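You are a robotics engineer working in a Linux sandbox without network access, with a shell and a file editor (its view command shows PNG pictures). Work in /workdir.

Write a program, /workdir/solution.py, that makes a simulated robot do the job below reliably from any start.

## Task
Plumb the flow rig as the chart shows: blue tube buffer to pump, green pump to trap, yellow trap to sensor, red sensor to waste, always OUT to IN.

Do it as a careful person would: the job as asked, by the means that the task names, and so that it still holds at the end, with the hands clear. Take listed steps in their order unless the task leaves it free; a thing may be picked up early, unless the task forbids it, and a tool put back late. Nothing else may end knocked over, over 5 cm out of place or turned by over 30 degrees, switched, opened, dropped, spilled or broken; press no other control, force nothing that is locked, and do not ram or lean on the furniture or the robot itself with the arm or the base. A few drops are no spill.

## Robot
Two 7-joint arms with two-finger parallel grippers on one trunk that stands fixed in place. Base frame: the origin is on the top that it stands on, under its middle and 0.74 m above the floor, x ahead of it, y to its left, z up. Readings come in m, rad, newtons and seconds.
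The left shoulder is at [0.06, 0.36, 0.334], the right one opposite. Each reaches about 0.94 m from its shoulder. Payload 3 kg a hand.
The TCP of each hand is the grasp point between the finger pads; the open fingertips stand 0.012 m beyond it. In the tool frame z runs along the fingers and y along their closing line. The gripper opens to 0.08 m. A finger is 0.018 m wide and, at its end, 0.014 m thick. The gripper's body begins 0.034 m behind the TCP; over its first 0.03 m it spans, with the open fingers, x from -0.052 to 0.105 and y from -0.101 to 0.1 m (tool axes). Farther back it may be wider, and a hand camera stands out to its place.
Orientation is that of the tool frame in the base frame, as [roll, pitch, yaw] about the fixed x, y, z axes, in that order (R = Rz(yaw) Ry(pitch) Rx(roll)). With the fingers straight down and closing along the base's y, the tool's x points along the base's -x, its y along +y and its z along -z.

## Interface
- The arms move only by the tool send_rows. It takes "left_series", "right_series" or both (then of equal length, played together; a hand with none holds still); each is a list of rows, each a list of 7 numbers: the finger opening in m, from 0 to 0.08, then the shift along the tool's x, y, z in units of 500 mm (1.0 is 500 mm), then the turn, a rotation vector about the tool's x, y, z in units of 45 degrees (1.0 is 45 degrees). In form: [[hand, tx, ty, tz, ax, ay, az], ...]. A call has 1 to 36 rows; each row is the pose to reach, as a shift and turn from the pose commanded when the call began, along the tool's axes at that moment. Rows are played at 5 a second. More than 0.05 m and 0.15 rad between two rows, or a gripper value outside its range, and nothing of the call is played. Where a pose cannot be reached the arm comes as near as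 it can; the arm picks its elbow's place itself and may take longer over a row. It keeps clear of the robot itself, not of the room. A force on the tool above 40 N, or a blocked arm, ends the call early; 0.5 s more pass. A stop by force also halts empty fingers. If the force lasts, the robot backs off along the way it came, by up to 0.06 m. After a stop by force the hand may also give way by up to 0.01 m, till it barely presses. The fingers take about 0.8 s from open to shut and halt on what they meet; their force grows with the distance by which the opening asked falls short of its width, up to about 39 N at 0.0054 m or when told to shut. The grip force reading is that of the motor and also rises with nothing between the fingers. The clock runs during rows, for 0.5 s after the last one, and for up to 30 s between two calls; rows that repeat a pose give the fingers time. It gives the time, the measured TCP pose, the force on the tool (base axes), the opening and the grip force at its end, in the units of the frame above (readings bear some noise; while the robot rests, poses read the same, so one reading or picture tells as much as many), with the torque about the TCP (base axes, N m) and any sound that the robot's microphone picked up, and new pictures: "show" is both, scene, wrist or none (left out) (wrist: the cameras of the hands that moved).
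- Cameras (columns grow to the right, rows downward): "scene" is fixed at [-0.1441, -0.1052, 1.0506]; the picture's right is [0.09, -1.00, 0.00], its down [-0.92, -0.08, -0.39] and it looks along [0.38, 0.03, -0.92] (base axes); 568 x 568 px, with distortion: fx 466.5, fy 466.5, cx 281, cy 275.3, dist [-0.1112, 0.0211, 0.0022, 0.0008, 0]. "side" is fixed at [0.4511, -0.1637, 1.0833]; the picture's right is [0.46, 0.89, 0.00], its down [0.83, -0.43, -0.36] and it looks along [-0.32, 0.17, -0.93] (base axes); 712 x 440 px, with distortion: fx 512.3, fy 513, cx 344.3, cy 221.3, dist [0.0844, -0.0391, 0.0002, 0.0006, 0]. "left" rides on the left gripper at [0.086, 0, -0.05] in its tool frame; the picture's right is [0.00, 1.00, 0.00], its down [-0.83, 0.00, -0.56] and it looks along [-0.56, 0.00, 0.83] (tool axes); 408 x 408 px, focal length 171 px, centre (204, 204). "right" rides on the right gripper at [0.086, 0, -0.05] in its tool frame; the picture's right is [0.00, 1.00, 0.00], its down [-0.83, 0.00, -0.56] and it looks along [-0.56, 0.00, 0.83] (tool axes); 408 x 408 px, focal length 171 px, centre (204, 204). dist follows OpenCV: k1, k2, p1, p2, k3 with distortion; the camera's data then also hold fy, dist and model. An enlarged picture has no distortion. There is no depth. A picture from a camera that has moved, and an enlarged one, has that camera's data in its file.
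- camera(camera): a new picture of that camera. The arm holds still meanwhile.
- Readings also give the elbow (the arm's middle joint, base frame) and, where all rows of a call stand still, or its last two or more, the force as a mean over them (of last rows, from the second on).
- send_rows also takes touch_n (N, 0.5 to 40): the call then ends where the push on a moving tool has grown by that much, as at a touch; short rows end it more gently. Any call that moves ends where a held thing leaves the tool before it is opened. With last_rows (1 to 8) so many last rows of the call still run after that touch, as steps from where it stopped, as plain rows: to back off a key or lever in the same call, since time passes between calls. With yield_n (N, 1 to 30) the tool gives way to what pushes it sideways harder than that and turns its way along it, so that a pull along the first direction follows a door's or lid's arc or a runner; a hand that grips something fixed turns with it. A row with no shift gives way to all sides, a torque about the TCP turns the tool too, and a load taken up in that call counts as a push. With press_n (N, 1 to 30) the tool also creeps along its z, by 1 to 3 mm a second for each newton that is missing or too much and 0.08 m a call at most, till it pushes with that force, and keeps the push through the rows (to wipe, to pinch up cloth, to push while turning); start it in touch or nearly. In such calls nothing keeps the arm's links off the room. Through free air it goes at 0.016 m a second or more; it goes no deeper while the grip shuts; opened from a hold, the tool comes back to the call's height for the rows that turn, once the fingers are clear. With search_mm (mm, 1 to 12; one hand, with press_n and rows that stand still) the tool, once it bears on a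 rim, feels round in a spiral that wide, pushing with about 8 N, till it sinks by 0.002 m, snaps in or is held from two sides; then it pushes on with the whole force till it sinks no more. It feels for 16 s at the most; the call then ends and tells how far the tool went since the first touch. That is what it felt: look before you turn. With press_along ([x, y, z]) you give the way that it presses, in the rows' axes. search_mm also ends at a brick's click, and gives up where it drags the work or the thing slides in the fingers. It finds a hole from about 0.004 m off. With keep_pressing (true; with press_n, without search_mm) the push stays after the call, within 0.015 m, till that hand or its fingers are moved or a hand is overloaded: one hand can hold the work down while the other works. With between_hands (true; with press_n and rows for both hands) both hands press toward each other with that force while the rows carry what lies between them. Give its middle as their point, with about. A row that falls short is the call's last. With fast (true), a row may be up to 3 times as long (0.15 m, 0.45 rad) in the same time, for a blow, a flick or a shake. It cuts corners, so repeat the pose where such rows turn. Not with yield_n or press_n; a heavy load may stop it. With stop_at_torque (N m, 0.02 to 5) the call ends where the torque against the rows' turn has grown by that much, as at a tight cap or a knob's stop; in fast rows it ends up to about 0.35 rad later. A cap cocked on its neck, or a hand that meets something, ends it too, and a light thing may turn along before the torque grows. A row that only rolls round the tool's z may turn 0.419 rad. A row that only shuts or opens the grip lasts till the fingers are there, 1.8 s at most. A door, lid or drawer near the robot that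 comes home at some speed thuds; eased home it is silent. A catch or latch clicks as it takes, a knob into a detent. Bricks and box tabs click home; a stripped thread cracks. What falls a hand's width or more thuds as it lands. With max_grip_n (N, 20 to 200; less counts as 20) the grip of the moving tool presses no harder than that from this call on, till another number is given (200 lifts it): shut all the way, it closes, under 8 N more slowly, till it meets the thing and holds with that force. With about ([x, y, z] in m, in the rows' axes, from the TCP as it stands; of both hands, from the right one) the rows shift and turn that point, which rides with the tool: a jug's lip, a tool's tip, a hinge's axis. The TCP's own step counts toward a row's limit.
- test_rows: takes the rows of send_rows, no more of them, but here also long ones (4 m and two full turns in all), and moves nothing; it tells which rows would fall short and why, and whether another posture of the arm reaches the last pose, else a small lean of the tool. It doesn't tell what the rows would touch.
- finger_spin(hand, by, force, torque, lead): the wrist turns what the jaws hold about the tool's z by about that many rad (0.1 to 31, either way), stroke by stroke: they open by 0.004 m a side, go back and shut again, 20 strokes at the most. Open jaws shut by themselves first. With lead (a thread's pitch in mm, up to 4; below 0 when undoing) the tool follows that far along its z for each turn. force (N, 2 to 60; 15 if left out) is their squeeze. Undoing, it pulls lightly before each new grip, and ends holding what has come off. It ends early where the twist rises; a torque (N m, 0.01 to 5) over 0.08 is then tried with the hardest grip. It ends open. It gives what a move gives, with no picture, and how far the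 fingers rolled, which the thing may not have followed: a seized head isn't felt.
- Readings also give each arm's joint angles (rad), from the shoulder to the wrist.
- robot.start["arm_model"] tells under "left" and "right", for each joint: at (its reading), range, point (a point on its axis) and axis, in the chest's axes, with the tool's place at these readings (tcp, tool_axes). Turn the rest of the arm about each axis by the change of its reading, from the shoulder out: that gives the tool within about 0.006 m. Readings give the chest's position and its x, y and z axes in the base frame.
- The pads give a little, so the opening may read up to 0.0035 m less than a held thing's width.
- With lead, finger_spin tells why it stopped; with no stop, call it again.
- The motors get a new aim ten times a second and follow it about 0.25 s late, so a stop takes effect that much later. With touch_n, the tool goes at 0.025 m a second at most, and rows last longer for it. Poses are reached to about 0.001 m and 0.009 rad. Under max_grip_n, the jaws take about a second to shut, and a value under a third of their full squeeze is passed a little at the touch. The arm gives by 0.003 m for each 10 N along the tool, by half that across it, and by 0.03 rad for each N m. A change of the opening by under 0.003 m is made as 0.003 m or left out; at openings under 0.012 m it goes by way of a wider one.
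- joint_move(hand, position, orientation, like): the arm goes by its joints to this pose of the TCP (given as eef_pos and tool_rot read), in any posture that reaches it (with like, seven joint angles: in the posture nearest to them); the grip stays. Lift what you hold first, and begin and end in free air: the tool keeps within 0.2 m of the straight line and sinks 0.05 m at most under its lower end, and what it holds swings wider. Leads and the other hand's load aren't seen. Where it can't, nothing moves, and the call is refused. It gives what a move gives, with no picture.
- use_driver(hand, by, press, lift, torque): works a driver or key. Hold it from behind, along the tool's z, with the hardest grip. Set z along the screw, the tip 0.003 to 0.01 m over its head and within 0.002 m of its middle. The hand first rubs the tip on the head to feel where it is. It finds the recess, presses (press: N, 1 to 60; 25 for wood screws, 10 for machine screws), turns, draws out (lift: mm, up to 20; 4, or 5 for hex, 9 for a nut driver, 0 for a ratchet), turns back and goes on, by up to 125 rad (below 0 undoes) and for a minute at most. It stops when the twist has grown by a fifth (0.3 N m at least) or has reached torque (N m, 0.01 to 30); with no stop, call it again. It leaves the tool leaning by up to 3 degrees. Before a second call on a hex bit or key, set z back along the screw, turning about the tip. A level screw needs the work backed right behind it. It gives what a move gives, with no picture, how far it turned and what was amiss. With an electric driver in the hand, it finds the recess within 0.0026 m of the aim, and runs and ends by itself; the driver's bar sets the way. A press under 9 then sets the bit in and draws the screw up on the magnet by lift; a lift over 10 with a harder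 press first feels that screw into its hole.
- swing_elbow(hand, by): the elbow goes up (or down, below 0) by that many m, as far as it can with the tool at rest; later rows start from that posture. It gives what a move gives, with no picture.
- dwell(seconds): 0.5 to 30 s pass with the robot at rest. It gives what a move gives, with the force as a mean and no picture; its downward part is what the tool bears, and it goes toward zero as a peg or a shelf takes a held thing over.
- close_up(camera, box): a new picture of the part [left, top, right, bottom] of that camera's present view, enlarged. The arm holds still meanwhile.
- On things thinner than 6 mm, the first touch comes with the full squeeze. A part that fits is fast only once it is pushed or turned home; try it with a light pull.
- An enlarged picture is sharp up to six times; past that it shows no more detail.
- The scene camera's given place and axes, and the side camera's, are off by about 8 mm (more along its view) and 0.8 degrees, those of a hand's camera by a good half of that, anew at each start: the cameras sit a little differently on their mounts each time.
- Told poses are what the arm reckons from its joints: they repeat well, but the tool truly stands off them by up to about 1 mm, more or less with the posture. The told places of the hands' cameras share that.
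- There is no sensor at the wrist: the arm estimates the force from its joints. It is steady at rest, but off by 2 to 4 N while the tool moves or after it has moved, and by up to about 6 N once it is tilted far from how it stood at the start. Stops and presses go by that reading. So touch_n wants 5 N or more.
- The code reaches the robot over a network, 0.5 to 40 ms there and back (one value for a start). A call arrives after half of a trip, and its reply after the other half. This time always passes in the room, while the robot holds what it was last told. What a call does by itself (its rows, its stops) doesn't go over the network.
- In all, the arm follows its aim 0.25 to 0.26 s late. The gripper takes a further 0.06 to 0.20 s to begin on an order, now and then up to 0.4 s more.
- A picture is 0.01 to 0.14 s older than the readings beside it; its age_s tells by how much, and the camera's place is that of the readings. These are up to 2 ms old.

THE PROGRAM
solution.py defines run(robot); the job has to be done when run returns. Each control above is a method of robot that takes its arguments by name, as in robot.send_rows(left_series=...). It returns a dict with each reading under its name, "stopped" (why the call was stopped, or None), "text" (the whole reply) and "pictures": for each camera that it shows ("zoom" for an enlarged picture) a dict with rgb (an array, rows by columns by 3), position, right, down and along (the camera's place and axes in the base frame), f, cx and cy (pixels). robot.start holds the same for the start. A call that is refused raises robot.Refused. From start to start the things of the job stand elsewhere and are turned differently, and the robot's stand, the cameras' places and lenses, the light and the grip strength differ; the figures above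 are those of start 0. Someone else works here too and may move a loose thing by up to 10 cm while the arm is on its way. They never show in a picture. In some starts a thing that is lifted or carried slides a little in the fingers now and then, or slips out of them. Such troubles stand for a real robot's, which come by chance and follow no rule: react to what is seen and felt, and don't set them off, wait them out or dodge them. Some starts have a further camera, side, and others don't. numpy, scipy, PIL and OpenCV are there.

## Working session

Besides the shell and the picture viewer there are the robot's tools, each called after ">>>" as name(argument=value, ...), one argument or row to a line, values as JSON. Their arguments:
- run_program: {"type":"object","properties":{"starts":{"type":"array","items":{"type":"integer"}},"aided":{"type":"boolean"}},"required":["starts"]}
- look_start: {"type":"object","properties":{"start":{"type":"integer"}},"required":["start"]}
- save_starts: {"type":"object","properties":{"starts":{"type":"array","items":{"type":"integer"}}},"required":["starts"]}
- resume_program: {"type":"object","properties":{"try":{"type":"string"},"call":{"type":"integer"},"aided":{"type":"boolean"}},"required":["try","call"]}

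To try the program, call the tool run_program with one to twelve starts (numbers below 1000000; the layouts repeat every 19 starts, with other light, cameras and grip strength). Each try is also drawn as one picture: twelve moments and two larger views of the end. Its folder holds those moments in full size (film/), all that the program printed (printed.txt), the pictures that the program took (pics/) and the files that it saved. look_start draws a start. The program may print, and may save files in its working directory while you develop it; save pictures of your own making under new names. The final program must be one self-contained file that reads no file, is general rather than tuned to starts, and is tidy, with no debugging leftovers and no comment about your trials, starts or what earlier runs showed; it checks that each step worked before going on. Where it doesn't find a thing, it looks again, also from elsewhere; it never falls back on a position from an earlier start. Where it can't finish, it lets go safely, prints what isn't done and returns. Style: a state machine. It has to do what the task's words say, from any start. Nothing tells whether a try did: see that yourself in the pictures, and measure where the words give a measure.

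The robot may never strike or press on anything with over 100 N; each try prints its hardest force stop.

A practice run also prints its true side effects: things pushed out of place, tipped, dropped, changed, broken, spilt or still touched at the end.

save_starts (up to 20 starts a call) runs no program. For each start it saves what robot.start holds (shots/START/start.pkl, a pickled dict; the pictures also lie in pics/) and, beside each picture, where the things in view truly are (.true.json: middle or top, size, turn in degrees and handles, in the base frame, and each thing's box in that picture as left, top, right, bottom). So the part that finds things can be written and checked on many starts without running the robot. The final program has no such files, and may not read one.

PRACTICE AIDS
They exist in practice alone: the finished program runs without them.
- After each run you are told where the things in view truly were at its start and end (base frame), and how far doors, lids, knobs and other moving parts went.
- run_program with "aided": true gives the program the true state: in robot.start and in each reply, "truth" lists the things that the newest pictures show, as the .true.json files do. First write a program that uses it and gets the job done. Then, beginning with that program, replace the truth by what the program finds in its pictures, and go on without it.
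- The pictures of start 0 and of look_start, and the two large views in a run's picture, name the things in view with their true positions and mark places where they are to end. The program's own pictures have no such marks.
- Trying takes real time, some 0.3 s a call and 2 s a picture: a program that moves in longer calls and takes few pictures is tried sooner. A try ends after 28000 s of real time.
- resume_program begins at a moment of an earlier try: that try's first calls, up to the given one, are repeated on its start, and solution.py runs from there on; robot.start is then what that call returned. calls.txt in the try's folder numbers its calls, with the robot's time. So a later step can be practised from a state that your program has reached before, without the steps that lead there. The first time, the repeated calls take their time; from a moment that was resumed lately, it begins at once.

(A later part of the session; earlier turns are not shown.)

>>> run_program(
  starts=[2000,2012,2018,2007,2017,2001],
  aided=true,
)

```text
start 2000: the program ran to its end; ended at 973 s after 651 calls; force stops 1, the hardest at 48 N; side effects: none; picture: runs/052_start2000/film.png
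truly, at the start (base frame, m): yellow tube middle [0.088, 0.118, 0.004]; yellow connector middle [0.179, 0.173, 0.007], turned -73.0 degrees; yellow connector middle [0.195, 0.126, 0.007], turned -73.0 degrees; red tube middle [0.162, 0.117, 0.003]; red connector middle [0.242, 0.188, 0.007], turned -62.0 degrees; red connector middle [0.265, 0.143, 0.007], turned -62.0 degrees; blue tube middle [0.111, -0.078, 0.003]; blue connector middle [0.216, -0.059, 0.007], turned -94.0 degrees; blue connector middle [0.213, -0.109, 0.007], turned -94.0 degrees; green tube middle [0.058, -0.185, 0.003]; green connector middle [0.145, -0.123, 0.007], turned -68.0 degrees; green connector middle [0.164, -0.169, 0.007], turned -68.0 degrees; plumbing chart middle [0.532, -0.052, 0.133], turned -91.0 degrees
truly, at the end (base frame, m): yellow tube middle [0.458, -0.397, 0.004]; yellow connector middle [0.568, -0.467, 0.007], turned -134.0 degrees; yellow connector middle [0.41, -0.508, 0.009], turned 179.0 degrees; red tube middle [0.386, 0.416, 0.005]; red connector middle [0.378, 0.527, 0.007], turned -7.0 degrees; red connector middle [0.414, 0.508, 0.009], turned 2.0 degrees; blue tube middle [0.179, 0.126, 0.028]; blue connector middle [0.269, 0.224, 0.047], turned -90.0 degrees; blue connector middle [0.269, 0.026, 0.047], turned -90.0 degrees; green tube middle [0.058, -0.185, 0.003]; green connector middle [0.145, -0.123, 0.007], turned -68.0 degrees; green connector middle [0.164, -0.169, 0.007], turned -68.0 degrees
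Not done: green tube in PUMP OUT; green tube in TRAP IN; yellow tube in TRAP OUT; yellow tube in SENSOR IN; red tube in SENSOR OUT; red tube in WASTE IN

start 2012: the program ran to its end; ended at 974 s after 632 calls; force stops 0; side effects: none; picture: runs/052_start2012/film.png
truly, at the start (base frame, m): yellow tube middle [0.062, 0.147, 0.003]; yellow connector middle [0.135, 0.224, 0.007], turned -57.0 degrees; yellow connector middle [0.162, 0.182, 0.007], turned -57.0 degrees; red tube middle [0.157, 0.076, 0.003]; red connector middle [0.262, 0.062, 0.007], turned -111.0 degrees; red connector middle [0.244, 0.015, 0.007], turned -111.0 degrees; blue tube middle [0.154, -0.076, 0.003]; blue connector middle [0.25, -0.03, 0.007], turned -78.0 degrees; blue connector middle [0.26, -0.079, 0.007], turned -78.0 degrees; green tube middle [0.076, -0.188, 0.003]; green connector middle [0.162, -0.125, 0.007], turned -67.0 degrees; green connector middle [0.181, -0.171, 0.007], turned -67.0 degrees; plumbing chart middle [0.512, -0.054, 0.133], turned -90.0 degrees
truly, at the end (base frame, m): yellow tube middle [0.419, -0.389, 0.006]; yellow connector middle [0.532, -0.438, 0.007], turned -127.0 degrees; yellow connector middle [0.407, -0.506, 0.01], turned -170.0 degrees; red tube middle [0.379, 0.414, 0.006]; red connector middle [0.337, 0.522, 0.007], turned 9.0 degrees; red connector middle [0.414, 0.506, 0.01], turned 4.0 degrees; blue tube middle [0.18, 0.125, 0.026]; blue connector middle [0.269, 0.224, 0.047], turned -90.0 degrees; blue connector middle [0.269, 0.026, 0.047], turned -90.0 degrees; green tube middle [0.076, -0.188, 0.003]; green connector middle [0.162, -0.125, 0.007], turned -67.0 degrees; green connector middle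 [0.181, -0.171, 0.007], turned -67.0 degrees
Not done: green tube in PUMP OUT; green tube in TRAP IN; yellow tube in TRAP OUT; yellow tube in SENSOR IN; red tube in SENSOR OUT; red tube in WASTE IN

start 2018: the program ran to its end; ended at 930 s after 622 calls; force stops 2, the hardest at 40 N; side effects: none; picture: runs/052_start2018/film.png
truly, at the start (base frame, m): yellow tube middle [0.156, 0.175, 0.003]; yellow connector middle [0.259, 0.204, 0.007], turned -88.0 degrees; yellow connector middle [0.261, 0.154, 0.007], turned -88.0 degrees; red tube middle [0.122, -0.02, 0.003]; red connector middle [0.193, 0.059, 0.007], turned -55.0 degrees; red connector middle [0.221, 0.018, 0.007], turned -55.0 degrees; blue tube middle [0.071, -0.113, 0.003]; blue connector middle [0.17, -0.073, 0.007], turned -81.0 degrees; blue connector middle [0.177, -0.122, 0.007], turned -81.0 degrees; green tube middle [0.066, -0.188, 0.003]; green connector middle [0.17, -0.166, 0.007], turned -92.0 degrees; green connector middle [0.169, -0.216, 0.007], turned -92.0 degrees; plumbing chart middle [0.52, 0.038, 0.133], turned -90.0 degrees
truly, at the end (base frame, m): yellow tube middle [0.378, -0.414, 0.006]; yellow connector middle [0.413, -0.506, 0.01], turned 178.0 degrees; yellow connector middle [0.34, -0.523, 0.007], turned 173.0 degrees; red tube middle [0.375, 0.414, 0.005]; red connector middle [0.326, 0.521, 0.007], turned 12.0 degrees; red connector middle [0.413, 0.51, 0.01], turned -1.0 degrees; blue tube middle [0.179, 0.126, 0.028]; blue connector middle [0.269, 0.224, 0.047], turned -90.0 degrees; blue connector middle [0.268, 0.026, 0.048], turned -90.0 degrees; green tube middle [0.066, -0.188, 0.003]; green connector middle [0.17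, -0.166, 0.007], turned -92.0 degrees; green connector middle [0.169, -0.216, 0.007], turned -92.0 degrees
press: stopped in row 4 (right hand): the force on the tool passed its limit at 40 N (the readings are from after the stop); the commanded pose is now the measured one
press: stopped in row 4 (right hand): the force on the tool passed its limit at 40 N (the readings are from after the stop); the commanded pose is now the measured one
Not done: green tube in PUMP OUT; green tube in TRAP IN; yellow tube in TRAP OUT; yellow tube in SENSOR IN; red tube in SENSOR OUT; red tube in WASTE IN

start 2007: the program ran to its end; ended at 955 s after 624 calls; force stops 0; side effects: none; picture: runs/052_start2007/film.png
truly, at the start (base frame, m): yellow tube middle [0.109, 0.169, 0.003]; yellow connector middle [0.215, 0.185, 0.007], turned -95.0 degrees; yellow connector middle [0.21, 0.135, 0.007], turned -95.0 degrees; red tube middle [0.14, 0.003, 0.003]; red connector middle [0.217, 0.077, 0.007], turned -60.0 degrees; red connector middle [0.242, 0.033, 0.007], turned -60.0 degrees; blue tube middle [0.079, -0.122, 0.003]; blue connector middle [0.154, -0.046, 0.007], turned -58.0 degrees; blue connector middle [0.18, -0.088, 0.007], turned -58.0 degrees; green tube middle [0.135, -0.218, 0.003]; green connector middle [0.24, -0.234, 0.007], turned -112.0 degrees; green connector middle [0.221, -0.281, 0.007], turned -112.0 degrees; plumbing chart middle [0.514, 0.0, 0.133], turned -87.0 degrees
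truly, at the end (base frame, m): yellow tube middle [0.387, -0.417, 0.005]; yellow connector middle [0.413, -0.508, 0.009], turned 178.0 degrees; yellow connector middle [0.393, -0.526, 0.007], turned -166.0 degrees; red tube middle [0.381, 0.414, 0.006]; red connector middle [0.337, 0.521, 0.007], turned 10.0 degrees; red connector middle [0.414, 0.508, 0.01], turned 5.0 degrees; blue tube middle [0.18, 0.126, 0.025]; blue connector middle [0.269, 0.224, 0.047], turned -90.0 degrees; blue connector middle [0.269, 0.026, 0.047], turned -90.0 degrees; green tube middle [0.135, -0.218, 0.003]; green connector middle [0.24, -0.234, 0.007], turned -112.0 degrees; green connector middle [0.221, -0.281, 0.007], turned -112.0 degrees
Not done: green tube in PUMP OUT; green tube in TRAP IN; yellow tube in TRAP OUT; yellow tube in SENSOR IN; red tube in SENSOR OUT; red tube in WASTE IN

start 2017: the program ran to its end; ended at 948 s after 1384 calls; force stops 0; side effects: none; picture: runs/052_start2017/film.png
truly, at the start (base frame, m): yellow tube middle [0.054, 0.146, 0.005]; yellow connector middle [0.151, 0.167, 0.007], turned -99.0 degrees; yellow connector middle [0.164, 0.122, 0.007], turned -92.0 degrees; red tube middle [0.124, 0.156, 0.003]; red connector middle [0.218, 0.208, 0.007], turned -74.0 degrees; red connector middle [0.23, 0.159, 0.007], turned -75.0 degrees; blue tube middle [0.139, -0.094, 0.003]; blue connector middle [0.225, -0.03, 0.007], turned -67.0 degrees; blue connector middle [0.244, -0.076, 0.007], turned -67.0 degrees; green tube middle [0.085, -0.156, 0.004]; green connector middle [0.17, -0.092, 0.007], turned -67.0 degrees; green connector middle [0.19, -0.138, 0.007], turned -66.0 degrees; plumbing chart middle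 [0.511, 0.031, 0.133], turned -93.0 degrees
truly, at the end (base frame, m): yellow tube middle [0.374, -0.373, 0.005]; yellow connector middle [0.413, -0.461, 0.009], turned -175.0 degrees; yellow connector middle [0.38, -0.483, 0.007], turned -165.0 degrees; red tube middle [0.401, 0.447, 0.004]; red connector middle [0.294, 0.504, 0.007], turned 49.0 degrees; red connector middle [0.412, 0.564, 0.009], turned 11.0 degrees; blue tube middle [0.194, 0.225, 0.014]; blue connector middle [0.268, 0.273, 0.047], turned 92.0 degrees; blue connector middle [0.228, 0.08, 0.007], turned 76.0 degrees; green tube middle [0.18, 0.103, 0.003]; green connector middle [0.268, 0.21, 0.007], turned -47.0 degrees; green connector middle [0.266, 0.001, 0.007], turned -127.0 degrees; plumbing chart middle [0.511, 0.031, 0.133], turned -93.0 degrees
lay_out: the tube is caught
lay_out: the tube is caught
seek: the hand doesn't come up
seek: the hand doesn't come up
seek: the hand doesn't come up
seek: the hand doesn't come up
seek: the hand doesn't come up
seek: the hand doesn't come up
seek: the hand doesn't come up
seek: the hand doesn't come up
seek: the hand doesn't come up
seek: the hand doesn't come up
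seek: the hand doesn't come up
seek: the hand doesn't come up
seek: the hand doesn't come up
seek: the hand doesn't come up
seek: the hand doesn't come up
seek: the hand doesn't come up
seek: the hand doesn't come up
seek: the hand doesn't come up
seek: the hand doesn't come up
seek: the hand doesn't come up
seek: the hand doesn't come up
seek: the hand doesn't come up
seek: the hand doesn't come up
seek: the hand doesn't come up
seek: the hand doesn't come up
seek: the hand doesn't come up
seek: the hand doesn't come up
seek: the hand doesn't come up
finish: the hand doesn't come up
finish: the hand doesn't come up
finish: the hand doesn't come up
finish: the hand doesn't come up
finish: the hand doesn't come up
Not done: blue tube in PUMP IN; green tube in PUMP OUT; green tube in TRAP IN; yellow tube in TRAP OUT; yellow tube in SENSOR IN; red tube in SENSOR OUT; red tube in WASTE IN

start 2001: the program ran to its end; ended at 1020 s after 659 calls; force stops 1, the hardest at 40 N; side effects: none; picture: runs/052_start2001/film.png
truly, at the start (base frame, m): yellow tube middle [0.084, 0.117, 0.004]; yellow connector middle [0.157, 0.195, 0.007], turned -57.0 degrees; yellow connector middle [0.185, 0.154, 0.007], turned -59.0 degrees; red tube middle [0.101, 0.074, 0.004]; red connector middle [0.216, 0.074, 0.007], turned -99.0 degrees; red connector middle [0.187, 0.024, 0.007], turned -99.0 degrees; blue tube middle [0.076, -0.106, 0.003]; blue connector middle [0.179, -0.079, 0.007], turned -89.0 degrees; blue connector middle [0.18, -0.129, 0.007], turned -89.0 degrees; green tube middle [0.146, -0.151, 0.003]; green connector middle [0.255, -0.138, 0.007], turned -124.0 degrees; green connector middle [0.228, -0.179, 0.007], turned -124.0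 degrees; plumbing chart middle [0.519, 0.09, 0.133], turned -94.0 degrees
truly, at the end (base frame, m): yellow tube middle [0.438, -0.408, 0.004]; yellow connector middle [0.497, -0.508, 0.007], turned -162.0 degrees; yellow connector middle [0.406, -0.509, 0.009], turned -176.0 degrees; red tube middle [0.39, 0.409, 0.007]; red connector middle [0.415, 0.503, 0.009], turned -176.0 degrees; red connector middle [0.379, 0.517, 0.007], turned 173.0 degrees; blue tube middle [0.18, 0.126, 0.026]; blue connector middle [0.269, 0.224, 0.047], turned -90.0 degrees; blue connector middle [0.269, 0.026, 0.047], turned -90.0 degrees; green tube middle [0.146, -0.151, 0.003]; green connector middle [0.256, -0.138, 0.007], turned -124.0 degrees; green connector middle [0.228, -0.179, 0.007], turned -124.0 degrees
Not done: green tube in PUMP OUT; green tube in TRAP IN; yellow tube in TRAP OUT; yellow tube in SENSOR IN; red tube in SENSOR OUT; red tube in WASTE IN
```

```bash
cd /workdir; ls runs | tail -12; for d in runs/052_start*; do echo == $d; cat $d/cyc.txt; done
```

```text
051_start2018
051_start2025
051_start2032
051_start2036
051_start2044
051_start2051
052_start2000
052_start2001
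052_start2007
052_start2012
052_start2017
052_start2018
== runs/052_start2000
other - 0 0 1 4.1 [17.6 -0.2  0.6] -1.9 [-0.6, -0.7, 1.0]  
other - 0 0 1 4.4 [15.7 -0.3  1. ] -2.3 [0.5, -0.2, -1.5]  
s5 BUFFER -0.007 26 1 4.8 [18.5 -0.1  1.2] -3.4 [-0.8, -1.2, -1.3]  
s35 BUFFER -0.007 26 1 4.5 [14.2  0.2  1.5] -2.8 [-1.1, -0.2, -1.0]  
y3 BUFFER -0.007 26 1 2.9 [18.3  0.3  1.8] -2.6 [-29.3, -2.1, -2.1]  
p0 BUFFER -0.007 26 1 3.0 [18.1  0.1  0.2] -0.8 [-27.8, -9.2, 1.8]  
y3_0 BUFFER -0.007 26 1 3.0 [15.2  0.3  0.1] -1.8 [-29.1, -1.9, -2.0]  
p-2 BUFFER -0.007 26 1 2.9 [16.1  0.  -1. ] -1.0 [-30.0, -11.3, 1.0]  
s5 BUFFER -0.0105 28 1 5.2 [18.9 -0.4  1.4] -3.4 [1.5, -0.8, -0.9]  
s35 BUFFER -0.0105 28 1 4.5 [15.6 -0.9  1.1] -2.1 [-0.5, 0.3, -1.5]  
y3 BUFFER -0.0105 28 1 2.9 [17.  -0.3  2. ] -1.1 [-28.1, -2.0, 0.0]  
p0 BUFFER -0.0105 28 1 3.0 [19.  -0.4  0. ] -0.8 [-29.7, -11.1, 1.9]  
y3_0 BUFFER -0.0105 28 1 3.3 [19.   0.1  0.1] -1.8 [-28.6, -1.9, -0.4]  
p-2 BUFFER -0.0105 28 1 2.9 [19.4 -0.2 -0.6] -0.7 [-26.7, -12.7, -1.1]  
s5 PUMP -0.007 13 1 4.2 [14.9 -0.5  1.1] -2.9 [-0.5, 0.5, -0.5]  
s35 PUMP -0.007 13 1 4.2 [15.6 -0.7  1.5] -3.2 [0.2, -0.6, -1.3]  
y3 PUMP -0.007 13 1 2.9 [15.1 -0.5  1.3] -2.0 [-28.5, -0.3, 0.5]  
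p0 PUMP -0.007 13 1 2.9 [19.6 -0.3 -0.6] -0.9 [-28.6, -4.1, -1.4]  
y3_0 PUMP -0.007 13 1 2.9 [18.  -0.4 -0.7] -0.5 [-27.8, 0.0, 0.6]  
p-2 PUMP -0.007 13 1 3.0 [19.9 -0.8 -1.1] -0.9 [-29.0, -4.1, 1.3]  
s5 BUFFER -0.007 26 1 10.9 [17.4 -0.5  2.6] -4.5 [-0.5, 0.1, -1.1]  
s35 BUFFER -0.007 26 1 4.5 [14.9  0.7  1.8] -2.3 [0.1, -0.9, -1.2]  
y3 BUFFER -0.007 26 1 2.9 [16.7 -0.7  1.8] -1.2 [-27.9, -3.0, -1.7]  
p0 BUFFER -0.007 26 1 2.9 [17.4  0.4 -0.3] -1.0 [-27.8, -9.9, 2.3]  
y3_0 BUFFER -0.007 26 1 2.9 [13.5  0.   1.2] -2.0 [-28.8, -2.7, 0.4]  
p-2 BUFFER -0.007 26 1 2.9 [17.5  0.1 -0.5] -0.8 [-29.2, -8.2, 2.8]  
s5 BUFFER -0.007 22 1 4.7 [15.  -0.4  1.2] -2.6 [0.8, 1.0, -1.0]  
s35 BUFFER -0.007 22 1 4.1 [15.6  0.1  1.4] -3.0 [-0.4, 0.3, -1.3]  
y3 BUFFER -0.007 22 1 2.9 [16.8 -0.3  0.4] -2.8 [-29.1, 1.4, -1.2]  
p0 BUFFER -0.007 22 1 2.9 [16.3  0.1  0.5] -0.8 [-29.8, -7.3, 1.5]  
y3_0 BUFFER -0.007 22 1 3.1 [16.8 -0.9  0.3] 0.2 [-12.6, 1.1, -4.3]  40N
p-2 BUFFER -0.007 22 1 2.9 [17.4 -0.2 -0.6] -0.3 [-26.3, -8.6, 2.1]  
s5 PUMP -0.0105 22 1 4.2 [15.2  0.1  1.4] -2.5 [-1.0, 0.2, -0.7]  
s35 PUMP -0.0105 22 1 4.4 [16.2 -0.3  1.2] -2.9 [0.6, 0.7, -0.8]  
y3 PUMP -0.0105 22 1 2.9 [15.3 -0.4  1.7] -2.1 [-30.0, -1.4, 1.6]  
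p0 PUMP -0.0105 22 1 2.9 [15.5 -0.1  0.9] -0.7 [-28.9, -4.7, -0.4]  
y3_0 PUMP -0.0105 22 1 2.9 [16.3 -0.2  0.5] -1.9 [-30.3, -1.8, -0.6]  
p-2 PUMP -0.0105 22 1 2.9 [15.8  0.2 -0.2] -0.8 [-27.4, -4.3, 0.1]  
== runs/052_start2001
other - 0 0 1 10.7 [16.7 -0.3  2.5] -3.2 [-1.3, 0.6, -0.2]  
other - 0 0 1 4.9 [16.6  0.4  1.2] -3.6 [-2.2, 0.1, -0.2]  
s5 BUFFER -0.007 26 1 4.2 [14.8  0.7  2. ] -4.4 [-1.1, -1.2, 0.2]  
s35 BUFFER -0.007 26 1 3.4 [15.6  0.   1.2] -2.1 [-0.8, 0.0, 1.0]  
y3 BUFFER -0.007 26 1 2.9 [15.   0.9  1.2] -0.8 [-30.0, -3.9, 1.7]  
p0 BUFFER -0.007 26 1 2.9 [14.   0.7 -0.4] -0.8 [-29.9, -7.1, 3.8]  
y3_0 BUFFER -0.007 26 1 2.9 [17.7  0.9  0.4] -0.9 [-30.5, -2.0, 0.8]  
p-2 BUFFER -0.007 26 1 3.0 [17.9  0.  -1.3] -0.8 [-29.6, -6.3, 1.4]  
s5 BUFFER -0.0105 28 1 5.2 [17.4  0.4  1.4] -3.3 [-1.3, 0.0, 1.2]  
s35 BUFFER -0.0105 28 1 5.0 [20.8  0.9  1.3] -4.2 [-1.8, -1.4, 0.3]  
y3 BUFFER -0.0105 28 1 3.0 [20.   0.2  0.1] -1.2 [-30.0, -1.2, -2.1]  
p0 BUFFER -0.0105 28 1 2.9 [14.7  1.5  0.6] -0.8 [-29.1, -6.1, 1.2]  
y3_0 BUFFER -0.0105 28 1 2.9 [15.2  0.7  1.2] -2.5 [-30.1, -2.8, 2.3]  
p-2 BUFFER -0.0105 28 1 2.9 [18.1  1.1 -1. ] -0.9 [-30.0, -3.4, -1.5]  
s5 PUMP -0.007 13 1 4.5 [15.7  0.4  1.4] -3.0 [-2.7, 1.6, -1.1]  
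s35 PUMP -0.007 13 1 4.6 [15.9  0.9  0.8] -2.7 [-2.7, 1.2, 0.1]  
y3 PUMP -0.007 13 1 3.0 [16.3  1.   0.3] -0.4 [-30.3, -1.6, 1.1]  
p0 PUMP -0.007 13 1 2.9 [14.6  0.3  1. ] -0.6 [-30.1, 0.9, 3.3]  
y3_0 PUMP -0.007 13 1 2.9 [15.4  1.   0.3] -1.7 [-29.6, 2.0, 1.3]  
p-2 PUMP -0.007 13 1 2.9 [14.7 -0.2 -0.1] -0.5 [-29.7, -2.8, 2.5]  
s5 BUFFER -0.007 26 0 17.5 [11.7 -0.4 -0.7] -0.2 [-11.5, 2.1, -2.3]   wiggle 1 
s35 BUFFER -0.007 26 0 17.3 [10.2  0.1  5. ] -0.2 [-13.7, -6.1, 4.7]   wiggle 1 
y3 BUFFER -0.007 26 1 2.9 [19.   0.5  1.3] -2.7 [-28.8, -2.9, 2.6]  
p0 BUFFER -0.007 26 1 2.9 [15.2  0.8  0.2] -0.7 [-31.4, -9.0, 1.6]  
y3_0 BUFFER -0.007 26 1 2.9 [16.9 -0.3  0.6] -1.0 [-27.8, -1.4, 0.0]  
p-2 BUFFER -0.007 26 1 2.9 [15.2  0.8 -0.4] -0.7 [-30.3, -5.0, 0.0]  
s5 BUFFER -0.007 22 1 4.1 [15.6  0.9  1.4] -2.0 [-1.8, 0.4, -0.1]  
s35 BUFFER -0.007 22 1 4.0 [15.5  1.   1.7] -2.3 [-2.6, -0.2, -0.8]  
y3 BUFFER -0.007 22 1 3.0 [14.9  0.3  1.4] -1.0 [-29.1, -2.2, -0.4]  
p0 BUFFER -0.007 22 1 2.9 [15.   0.9  0.3] -0.7 [-29.5, -5.7, 0.3]  
y3_0 BUFFER -0.007 22 1 3.0 [14.7  0.2  0.4] -1.0 [-28.5, -2.2, -0.4]  
p-2 BUFFER -0.007 22 1 2.9 [15.   0.9 -0.3] -0.5 [-29.5, -4.6, -1.3]  
s5 PUMP -0.0105 22 1 4.4 [16.4  0.   1.7] -3.4 [-2.5, 1.4, -1.7]  
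s35 PUMP -0.0105 22 1 4.4 [17.8  0.9  0.5] -2.2 [-2.9, 0.5, 0.4]  
y3 PUMP -0.0105 22 1 2.9 [17.4  0.6  1.2] -2.2 [-30.6, -1.3, 0.4]  
p0 PUMP -0.0105 22 1 2.9 [17.6  0.5  0.2] -0.9 [-29.8, -1.9, -1.0]  
y3_0 PUMP -0.0105 22 1 2.9 [15.   0.9  0.7] -0.8 [-29.8, -1.8, 0.0]  
p-2 PUMP -0.0105 22 1 2.9 [15.2  0.1 -0.4] -0.8 [-29.7, -2.0, 0.1]  
== runs/052_start2007
other - 0 0 1 9.3 [16.   0.9  1.4] -3.1 [-0.7, -3.5, -0.1]  
other - 0 0 1 5.1 [18.   0.4  0. ] -2.2 [-1.1, -3.3, 1.3]  
s5 BUFFER -0.007 26 1 4.1 [15.4  0.2  0.7] -3.2 [-1.9, 0.4, 0.7]  
s35 BUFFER -0.007 26 1 5.0 [14.6  0.   1.8] -3.0 [-2.2, -0.6, -0.5]  
y3 BUFFER -0.007 26 1 3.1 [13.8  0.6  0.9] -2.1 [-28.6, -4.4, 0.4]  
p0 BUFFER -0.007 26 1 2.9 [14.2  0.3  0.2] -0.9 [-30.2, -11.4, 3.3]  
y3_0 BUFFER -0.007 26 1 2.9 [15.1  0.1 -0.2] -2.3 [-30.1, -5.4, 1.3]  
p-2 BUFFER -0.007 26 1 3.0 [15.2  0.8 -0.7] -0.7 [-29.2, -7.6, 1.2]  
s5 BUFFER -0.0105 28 1 4.3 [15.1  0.8  1.3] -3.7 [-0.3, -3.9, 0.9]  
s35 BUFFER -0.0105 28 1 5.2 [14.7 -0.6  0.6] -2.7 [0.3, -1.9, -1.3]  
y3 BUFFER -0.0105 28 1 3.0 [16.1  1.   1.7] -3.6 [-29.0, -3.2, -0.9]  
p0 BUFFER -0.0105 28 1 2.9 [15.7  0.4 -0.3] -0.7 [-29.7, -8.8, 2.1]  
y3_0 BUFFER -0.0105 28 1 3.0 [14.8  0.6  0.8] -2.8 [-29.4, -1.3, 0.4]  
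p-2 BUFFER -0.0105 28 1 3.0 [14.7  0.9 -0.7] -0.9 [-30.6, -11.7, 0.3]  
s5 PUMP -0.007 13 1 4.2 [15.4  0.3  1.1] -2.8 [-1.6, -0.3, -1.5]  
s35 PUMP -0.007 13 1 11.2 [15.7 -0.6  2.3] -1.4 [0.0, -2.7, 0.6]  
y3 PUMP -0.007 13 1 3.0 [18.5  0.7 -0.2] -1.7 [-30.7, -3.5, 1.7]  
p0 PUMP -0.007 13 1 2.9 [15.2  0.  -0.2] -0.5 [-27.9, -1.9, 1.6]  
y3_0 PUMP -0.007 13 1 2.9 [16.7  0.4 -0.7] -0.5 [-29.8, -3.5, 1.3]  
p-2 PUMP -0.007 13 1 2.9 [16.6  0.3 -0.9] -0.5 [-28.0, -3.4, -0.7]  
s5 BUFFER -0.007 26 1 4.1 [14.8  0.4  0.7] -2.5 [-0.6, -1.5, 0.8]  
s35 BUFFER -0.007 26 1 3.9 [13.9  0.3  0.8] -3.8 [-2.1, -2.2, -0.6]  
y3 BUFFER -0.007 26 1 2.9 [14.6  0.9  1.1] -0.6 [-29.2, -3.7, 0.6]  
p0 BUFFER -0.007 26 1 2.9 [14.3  0.5 -0.4] -0.8 [-28.7, -9.3, 1.6]  
y3_0 BUFFER -0.007 26 1 2.9 [14.3  0.5  0.3] -0.7 [-29.4, -2.4, -0.9]  
p-2 BUFFER -0.007 26 1 2.9 [15.2  0.8 -1.1] -0.8 [-30.1, -10.0, -0.2]  
s5 BUFFER -0.007 22 0 13.5 [11.5 -0.7  4.1] -3.2 [-0.6, -1.3, -1.3]   wiggle 1 
s35 BUFFER -0.007 22 1 4.5 [14.7  0.3  0.9] -2.3 [-2.1, -1.8, 0.6]  
y3 BUFFER -0.007 22 1 2.9 [13.7  1.4  1.3] -1.8 [-29.4, -3.1, 0.4]  
p0 BUFFER -0.007 22 1 3.0 [13.6  0.4  0.5] -0.7 [-30.2, -10.1, 3.1]  
y3_0 BUFFER -0.007 22 1 3.0 [14.6  0.4  0.4] -1.0 [-29.4, -2.0, -0.5]  
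p-2 BUFFER -0.007 22 1 3.0 [15.8  0.2 -1. ] -0.6 [-30.3, -11.6, 3.0]  
s5 PUMP -0.0105 22 1 4.2 [15.4  0.3  1.2] -2.4 [-1.6, -2.4, 0.2]  
s35 PUMP -0.0105 22 1 4.3 [15.6  0.7  1.5] -3.0 [-0.6, -2.6, 0.1]  
y3 PUMP -0.0105 22 1 3.1 [15.3  0.1  1.7] -1.9 [-27.9, -2.0, 3.8]  
p0 PUMP -0.0105 22 1 2.9 [15.1  0.2  0.8] -0.7 [-30.0, -6.4, 1.2]  
y3_0 PUMP -0.0105 22 1 3.0 [15.4 -0.3  0.6] -1.6 [-29.6, -4.3, -0.1]  
p-2 PUMP -0.0105 22 1 3.0 [15.7  0.4  0.5] -0.4 [-29.3, -7.4, -0.3]  
== runs/052_start2012
other - 0 0 1 8.5 [15.6 -0.6  0.8] -3.4 [-0.6, -1.2, -0.3]  
other - 0 0 1 3.9 [12.9 -0.5  1. ] -2.2 [-1.3, -0.4, -0.1]  
s5 BUFFER -0.007 26 1 4.9 [14.8 -0.7  1.4] -2.7 [-2.4, -1.3, 0.1]  
s35 BUFFER -0.007 26 1 4.6 [19.9  0.5 -0.5] -2.3 [0.2, 0.7, 0.3]  
y3 BUFFER -0.007 26 1 2.9 [16.1 -0.8  1.1] -2.4 [-28.4, -0.2, 0.6]  
p0 BUFFER -0.007 26 1 2.9 [14.1 -0.2 -0.8] -0.8 [-30.0, -10.2, 0.9]  
y3_0 BUFFER -0.007 26 1 2.9 [15.1  0.3  0. ] -1.5 [-29.8, -3.8, 0.2]  
p-2 BUFFER -0.007 26 1 3.0 [16.3  0.  -0.9] -0.8 [-30.0, -11.1, 2.0]  
s5 BUFFER -0.0105 28 1 4.4 [14.8 -0.2  1. ] -2.6 [0.1, -2.0, -0.2]  
s35 BUFFER -0.0105 28 1 12.8 [18.3  0.   2. ] -4.4 [-0.2, -1.4, 0.6]  
y3 BUFFER -0.0105 28 1 2.9 [17.3  0.2  1.5] -1.3 [-30.0, -3.8, 0.2]  
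p0 BUFFER -0.0105 28 1 2.9 [14.3  0.4 -0.4] -0.7 [-29.4, -9.6, 2.4]  
y3_0 BUFFER -0.0105 28 1 2.9 [17.1 -0.4  0. ] -1.3 [-27.6, -2.3, -0.7]  
p-2 BUFFER -0.0105 28 1 2.9 [16.4 -0.2 -1.5] -0.7 [-30.5, -9.6, 0.6]  
s5 PUMP -0.007 13 1 4.3 [14.9 -0.1  0.5] -3.5 [0.1, -2.0, 0.4]  
s35 PUMP -0.007 13 1 4.3 [15.9 -0.4  1. ] -3.2 [-1.6, -1.7, 0.7]  
y3 PUMP -0.007 13 1 2.9 [16.7 -0.4  0.3] -2.9 [-29.0, -3.5, 2.2]  
p0 PUMP -0.007 13 1 2.9 [15.   0.4 -0.2] -0.3 [-29.2, -4.3, 1.0]  
y3_0 PUMP -0.007 13 1 3.2 [18.5 -0.4 -0.5] -1.9 [-29.7, -2.7, 0.8]  
p-2 PUMP -0.007 13 1 2.9 [15.4 -0.8 -0.5] -0.7 [-28.3, -3.2, 0.3]  
s5 BUFFER -0.007 26 1 4.0 [13.3  0.3  0.8] -2.8 [-1.7, -1.6, -0.6]  
s35 BUFFER -0.007 26 1 3.5 [14.7 -0.4  0.5] -2.6 [-2.1, -1.1, 0.1]  
y3 BUFFER -0.007 26 1 3.0 [14.8 -0.3  0.8] -1.5 [-29.0, -1.4, 0.4]  
p0 BUFFER -0.007 26 1 2.9 [12.8  0.3 -0.7] -0.7 [-31.0, -11.4, 1.9]  
y3_0 BUFFER -0.007 26 1 2.9 [15.4 -0.8 -0.1] -0.8 [-30.4, -4.0, -0.5]  
p-2 BUFFER -0.007 26 1 2.9 [15.7 -0.3 -0.4] -0.9 [-29.1, -8.3, -0.3]  
s5 BUFFER -0.007 22 1 3.8 [17.8  0.   0.1] -1.7 [-2.4, -1.4, 0.2]  
s35 BUFFER -0.007 22 1 4.1 [15.4 -0.8  1.6] -2.7 [-1.4, -0.7, 0.6]  
y3 BUFFER -0.007 22 1 2.9 [16.5 -0.6  0.3] -1.2 [-30.1, -3.4, -0.2]  
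p0 BUFFER -0.007 22 1 3.0 [14.2  0.1  0.1] -0.7 [-30.0, -9.9, 1.4]  
y3_0 BUFFER -0.007 22 1 3.0 [14.5 -1.  -0.1] -1.6 [-29.8, -2.0, 0.2]  
p-2 BUFFER -0.007 22 1 2.9 [14.3 -0.2 -1.3] -0.6 [-29.6, -10.3, 0.3]  
s5 PUMP -0.0105 22 1 4.3 [15.2 -0.2  0.5] -2.8 [-0.1, -0.1, 0.0]  
s35 PUMP -0.0105 22 1 4.5 [15.3 -0.6  0.9] -3.1 [-0.6, -1.7, 0.5]  
y3 PUMP -0.0105 22 1 2.9 [16.1  0.   1. ] -3.1 [-28.4, -3.6, 1.6]  
p0 PUMP -0.0105 22 1 2.9 [15.5 -0.6  0.4] -0.6 [-29.5, -8.6, -0.3]  
y3_0 PUMP -0.0105 22 1 2.9 [15.8 -0.6  0.3] -2.2 [-27.8, -1.7, -0.2]  
p-2 PUMP -0.0105 22 1 2.9 [16.1 -0.5 -1. ] -0.7 [-29.6, -6.0, -1.8]  
== runs/052_start2017
other - 0 0 1 4.6 [18.7  0.9  2. ] -4.8 [-2.4, -1.1, -2.5]  
other - 0 0 1 5.0 [18.5  0.1  1.4] -3.9 [-3.8, -2.0, -2.2]  
other - 0 0 1 4.4 [15.5  0.4  0.9] -2.0 [-2.6, -2.4, -1.9]  
other - 0 0 1 4.7 [18.1  0.1  1.2] -4.2 [-2.8, -2.6, -3.6]  
other - 0 0 1 4.2 [17.   0.9  1. ] -1.8 [-2.8, -3.4, -1.0]  
== runs/052_start2018
other - 0 0 1 4.3 [16.7 -0.3  0.6] -2.8 [0.5, 0.0, -0.1]  
other - 0 0 1 5.1 [18.6  0.2  2.1] -4.3 [1.1, -0.4, -0.6]  
s5 BUFFER -0.007 26 1 4.4 [15.4 -0.2  0.7] -3.2 [-1.0, 0.2, 0.3]  
s35 BUFFER -0.007 26 1 4.3 [18.7 -0.1  1.4] -4.1 [-2.7, -1.4, 0.7]  
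y3 BUFFER -0.007 26 1 2.9 [18.5  0.5  0.2] -1.1 [-27.7, -2.9, 0.6]  
p0 BUFFER -0.007 26 1 2.9 [16.2  0.3  0.2] -0.9 [-28.8, -9.8, 4.4]  
y3_0 BUFFER -0.007 26 1 2.9 [16.4  0.8 -0.1] -2.3 [-28.2, -0.1, 1.2]  
p-2 BUFFER -0.007 26 1 2.9 [14.9  0.3 -1.5] -0.8 [-29.6, -8.3, 0.7]  
s5 BUFFER -0.0105 28 1 4.9 [17.9  0.5  1.5] -4.4 [-0.5, 1.1, 1.2]  
s35 BUFFER -0.0105 28 1 5.3 [20.2  0.1  0.7] -3.7 [1.9, 0.4, 0.6]  
y3 BUFFER -0.0105 28 1 2.9 [20.5  0.1  0.8] -1.3 [-28.0, -3.2, 2.4]  
p0 BUFFER -0.0105 28 1 2.9 [21.5  0.1  0.8] -0.6 [-28.3, -10.4, 3.2]  
y3_0 BUFFER -0.0105 28 1 2.9 [22.3  0.5  0.1] -2.0 [-27.3, -1.3, -0.2]  
p-2 BUFFER -0.0105 28 1 2.9 [21.2  0.2 -1. ] -0.8 [-29.1, -6.2, 0.3]  
s5 PUMP -0.007 13 1 4.5 [16.6  0.3  0.7] -2.9 [-0.7, 0.2, 1.5]  
s35 PUMP -0.007 13 1 4.2 [16.7 -0.4  1.1] -2.8 [1.4, 0.7, 0.8]  
y3 PUMP -0.007 13 1 2.9 [19.9 -0.4  0.4] -2.3 [-27.2, 0.9, 3.8]  
p0 PUMP -0.007 13 1 2.9 [18.9 -0.2 -0.1] -0.9 [-26.3, -2.8, 3.6]  
y3_0 PUMP -0.007 13 1 2.9 [17.4  0.2 -0.4] -0.9 [-25.6, -2.2, 2.3]  
p-2 PUMP -0.007 13 1 3.0 [18.6  0.2 -1.3] -0.3 [-28.6, -1.1, 0.2]  
s5 BUFFER -0.007 26 1 4.8 [14.8 -0.6  1.1] -2.7 [-0.3, -0.5, 2.3]  
s35 BUFFER -0.007 26 1 3.7 [15.1  0.2  0.5] -3.2 [0.5, 0.1, 0.8]  
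y3 BUFFER -0.007 26 1 2.9 [15.7  0.1  0.5] -0.7 [-28.2, -2.8, 1.0]  
p0 BUFFER -0.007 26 1 2.9 [14.2  0.1  0.3] -0.8 [-29.8, -7.6, 3.6]  
y3_0 BUFFER -0.007 26 1 2.9 [14.8 -0.5 -0.3] -0.8 [-29.4, -1.1, 0.3]  
p-2 BUFFER -0.007 26 1 2.9 [13.9  0.5 -0.8] -1.0 [-29.8, -7.4, 1.3]  
s5 BUFFER -0.007 22 1 4.3 [14.9  0.   1. ] -2.4 [-1.2, 0.5, 0.3]  
s35 BUFFER -0.007 22 1 10.3 [15.6 -0.4  1.8] -2.5 [-1.5, 0.1, 0.0]  
y3 BUFFER -0.007 22 1 3.0 [17.3 -0.5  0.9] -1.6 [-29.3, -0.3, 0.4]  
p0 BUFFER -0.007 22 1 2.9 [15.1 -0.2 -0.2] -1.1 [-29.9, -7.7, 3.2]  
y3_0 BUFFER -0.007 22 1 2.9 [14.8  0.1 -0.7] -1.0 [-29.6, -1.2, 1.0]  
p-2 BUFFER -0.007 22 1 2.9 [15.9  0.4 -1.5] -0.7 [-29.7, -3.8, -1.5]  
s5 PUMP -0.0105 22 1 4.5 [17.6  0.1  1.3] -4.0 [-0.6, 0.8, 0.0]  
s35 PUMP -0.0105 22 0 17.5 [11.4 -0.4  0.1] -0.3 [-9.3, 1.8, -0.7]   wiggle 1 
y3 PUMP -0.0105 22 1 2.9 [17.7 -0.3  0.9] -1.6 [-28.3, 0.9, 0.9]  
p0 PUMP -0.0105 22 1 3.0 [18.   0.5  0.6] -0.7 [-28.3, -4.7, -0.4]  
y3_0 PUMP -0.0105 22 1 2.9 [21.  -0.4  0.6] -1.7 [-26.7, -1.5, 1.0]  
p-2 PUMP -0.0105 22 1 2.9 [22.7 -0.2 -1. ] -0.9 [-27.2, -2.1, -2.4]  
```

```bash
cd /workdir; cat dev/x_cycle.py; wc -l src/*; cat dev/build.sh
```

```text
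np.set_printoptions(precision=4, suppress=True, linewidth=200)
VARIANTS = {'s5': (2, dict(search_mm=5), 3), 's35': (2, dict(search_mm=3.5), 3), 'y3': (2, dict(yield_n=3), 12),
            'p0': (0, {}, 12), 'y3_0': (0, dict(yield_n=3), 12), 'p-2': (-2, {}, 12)}
CYCLES = 36
OUT = open('cyc.txt', 'w')
class Cycler(Plumber):
    k = -1; var = 's5'; tag = ''
    def choose_port(self):
        if not (PORTS[0] in self.plugged and PORTS[1] in self.plugged):
            self.var = 's5'; self.tag = ''
            for a in self.arms: a.heard_pop = False
            return Plumber.choose_port(self)
        self.k += 1
        if self.k >= CYCLES: return self.finish
        names = list(VARIANTS)
        self.var = names[self.k % len(names)]
        rnd = self.k // len(names)
        port = PORTS[0 if rnd % 3 < 2 else 1]
        self.spot, self.tilt = [(-0.007, 26), (-0.0105, 28), (-0.007, 13), (-0.007, 26), (-0.007, 22), (-0.0105, 22)][rnd % 6]
        global make_grip
        keep = make_grip
        make_grip = lambda p, c, s, pt, w, y, t, l: keep(p, c, self.spot, c.at(self.spot), w, y, self.tilt, l)
        self.slope = 0
        try: ok = self.take_seated(port)
        finally: make_grip = keep
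        if not ok:
            self.leave_port(); return self.choose_port
        self.plugged.discard(port)
        self.arm.move(self.arm.pose.shifted(-0.025 * self.rig.inward), step=0.005)
        self.arm.heard_pop = False
        self.slope = VARIANTS[self.var][0]
        self.tag = f'{self.var} {port.module} {self.spot} {self.tilt}'
        return self.aim
    slope = 2
    def plug_pose(self, gap, yaw, roll):
        axes = attitude(self.rig.yaw + yaw, (self.slope if self.grip.presses == 0 else (2, 6, -2)[self.grip.presses % 3]), roll)
        tip = self.rig.mouth(self.effort.port) - gap * self.rig.inward
        return Pose(tip - NOSE[1] * axes[:, 0], axes) @ self.grip.held.inverse()
    def press(self):
        arm, port, inward = self.arm, self.effort.port, self.rig.inward
        _, opt, n = VARIANTS[self.var if self.tag else 's5']
        p0, t0 = arm.pose, arm.readings['time_s']
        snapped = first = arm.push([arm.pose] * n, inward, **opt)
        txt = arm.readings['text']
        line = f"{self.tag or 'other - 0 0'} {int(first)} {arm.readings['time_s'] - t0:.1f} {np.round((arm.pose.position - p0.position) * 1000, 1)} {pitch_of(-arm.pose.axes[:, 0]) - pitch_of(-p0.axes[:, 0]):.1f} {arm.readings[arm.name + '_contact_force']} {'LEANT' * ('leant' in txt)} {'40N' * ('passed its limit' in txt)}"
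        if not snapped and self.holding():
            off_line = ((arm.pose.position - p0.position) @ self.rig.axes)[1:]
            shifts = (0.001 * np.array(WIGGLE) - off_line) @ self.rig.axes[:, 1:].T
            snapped = arm.push([arm.pose.shifted(shift) for shift in shifts], inward)
            line += f" wiggle {int(snapped)} {'LEANT' * ('leant' in arm.readings['text'])}"
        print(line, file=OUT, flush=True)
        self.tag = ''; self.slope = 2
        if snapped:
            self.plugged.add(port)
            self.leave_port()
            return self.choose_port
        self.grip.presses += 1
        arm.move(arm.pose.shifted(-0.02 * inward), step=0.005)
        return self.aim
def run(robot):
    Cycler(robot).run()
  210 src/a_model.py
  386 src/b_see.py
  252 src/c_plan.py
  183 src/d_move.py
  860 src/e_job.py
 1891 total
cd /workdir
cat src/a_model.py src/b_see.py src/c_plan.py src/d_move.py src/e_job.py > dev/clean.py
if [ "$1" = final ]; then cp dev/clean.py solution.py; else cat dev/clean.py dev/wrap.py > solution.py; fi
python3 -m py_compile solution.py && wc -l solution.py
```

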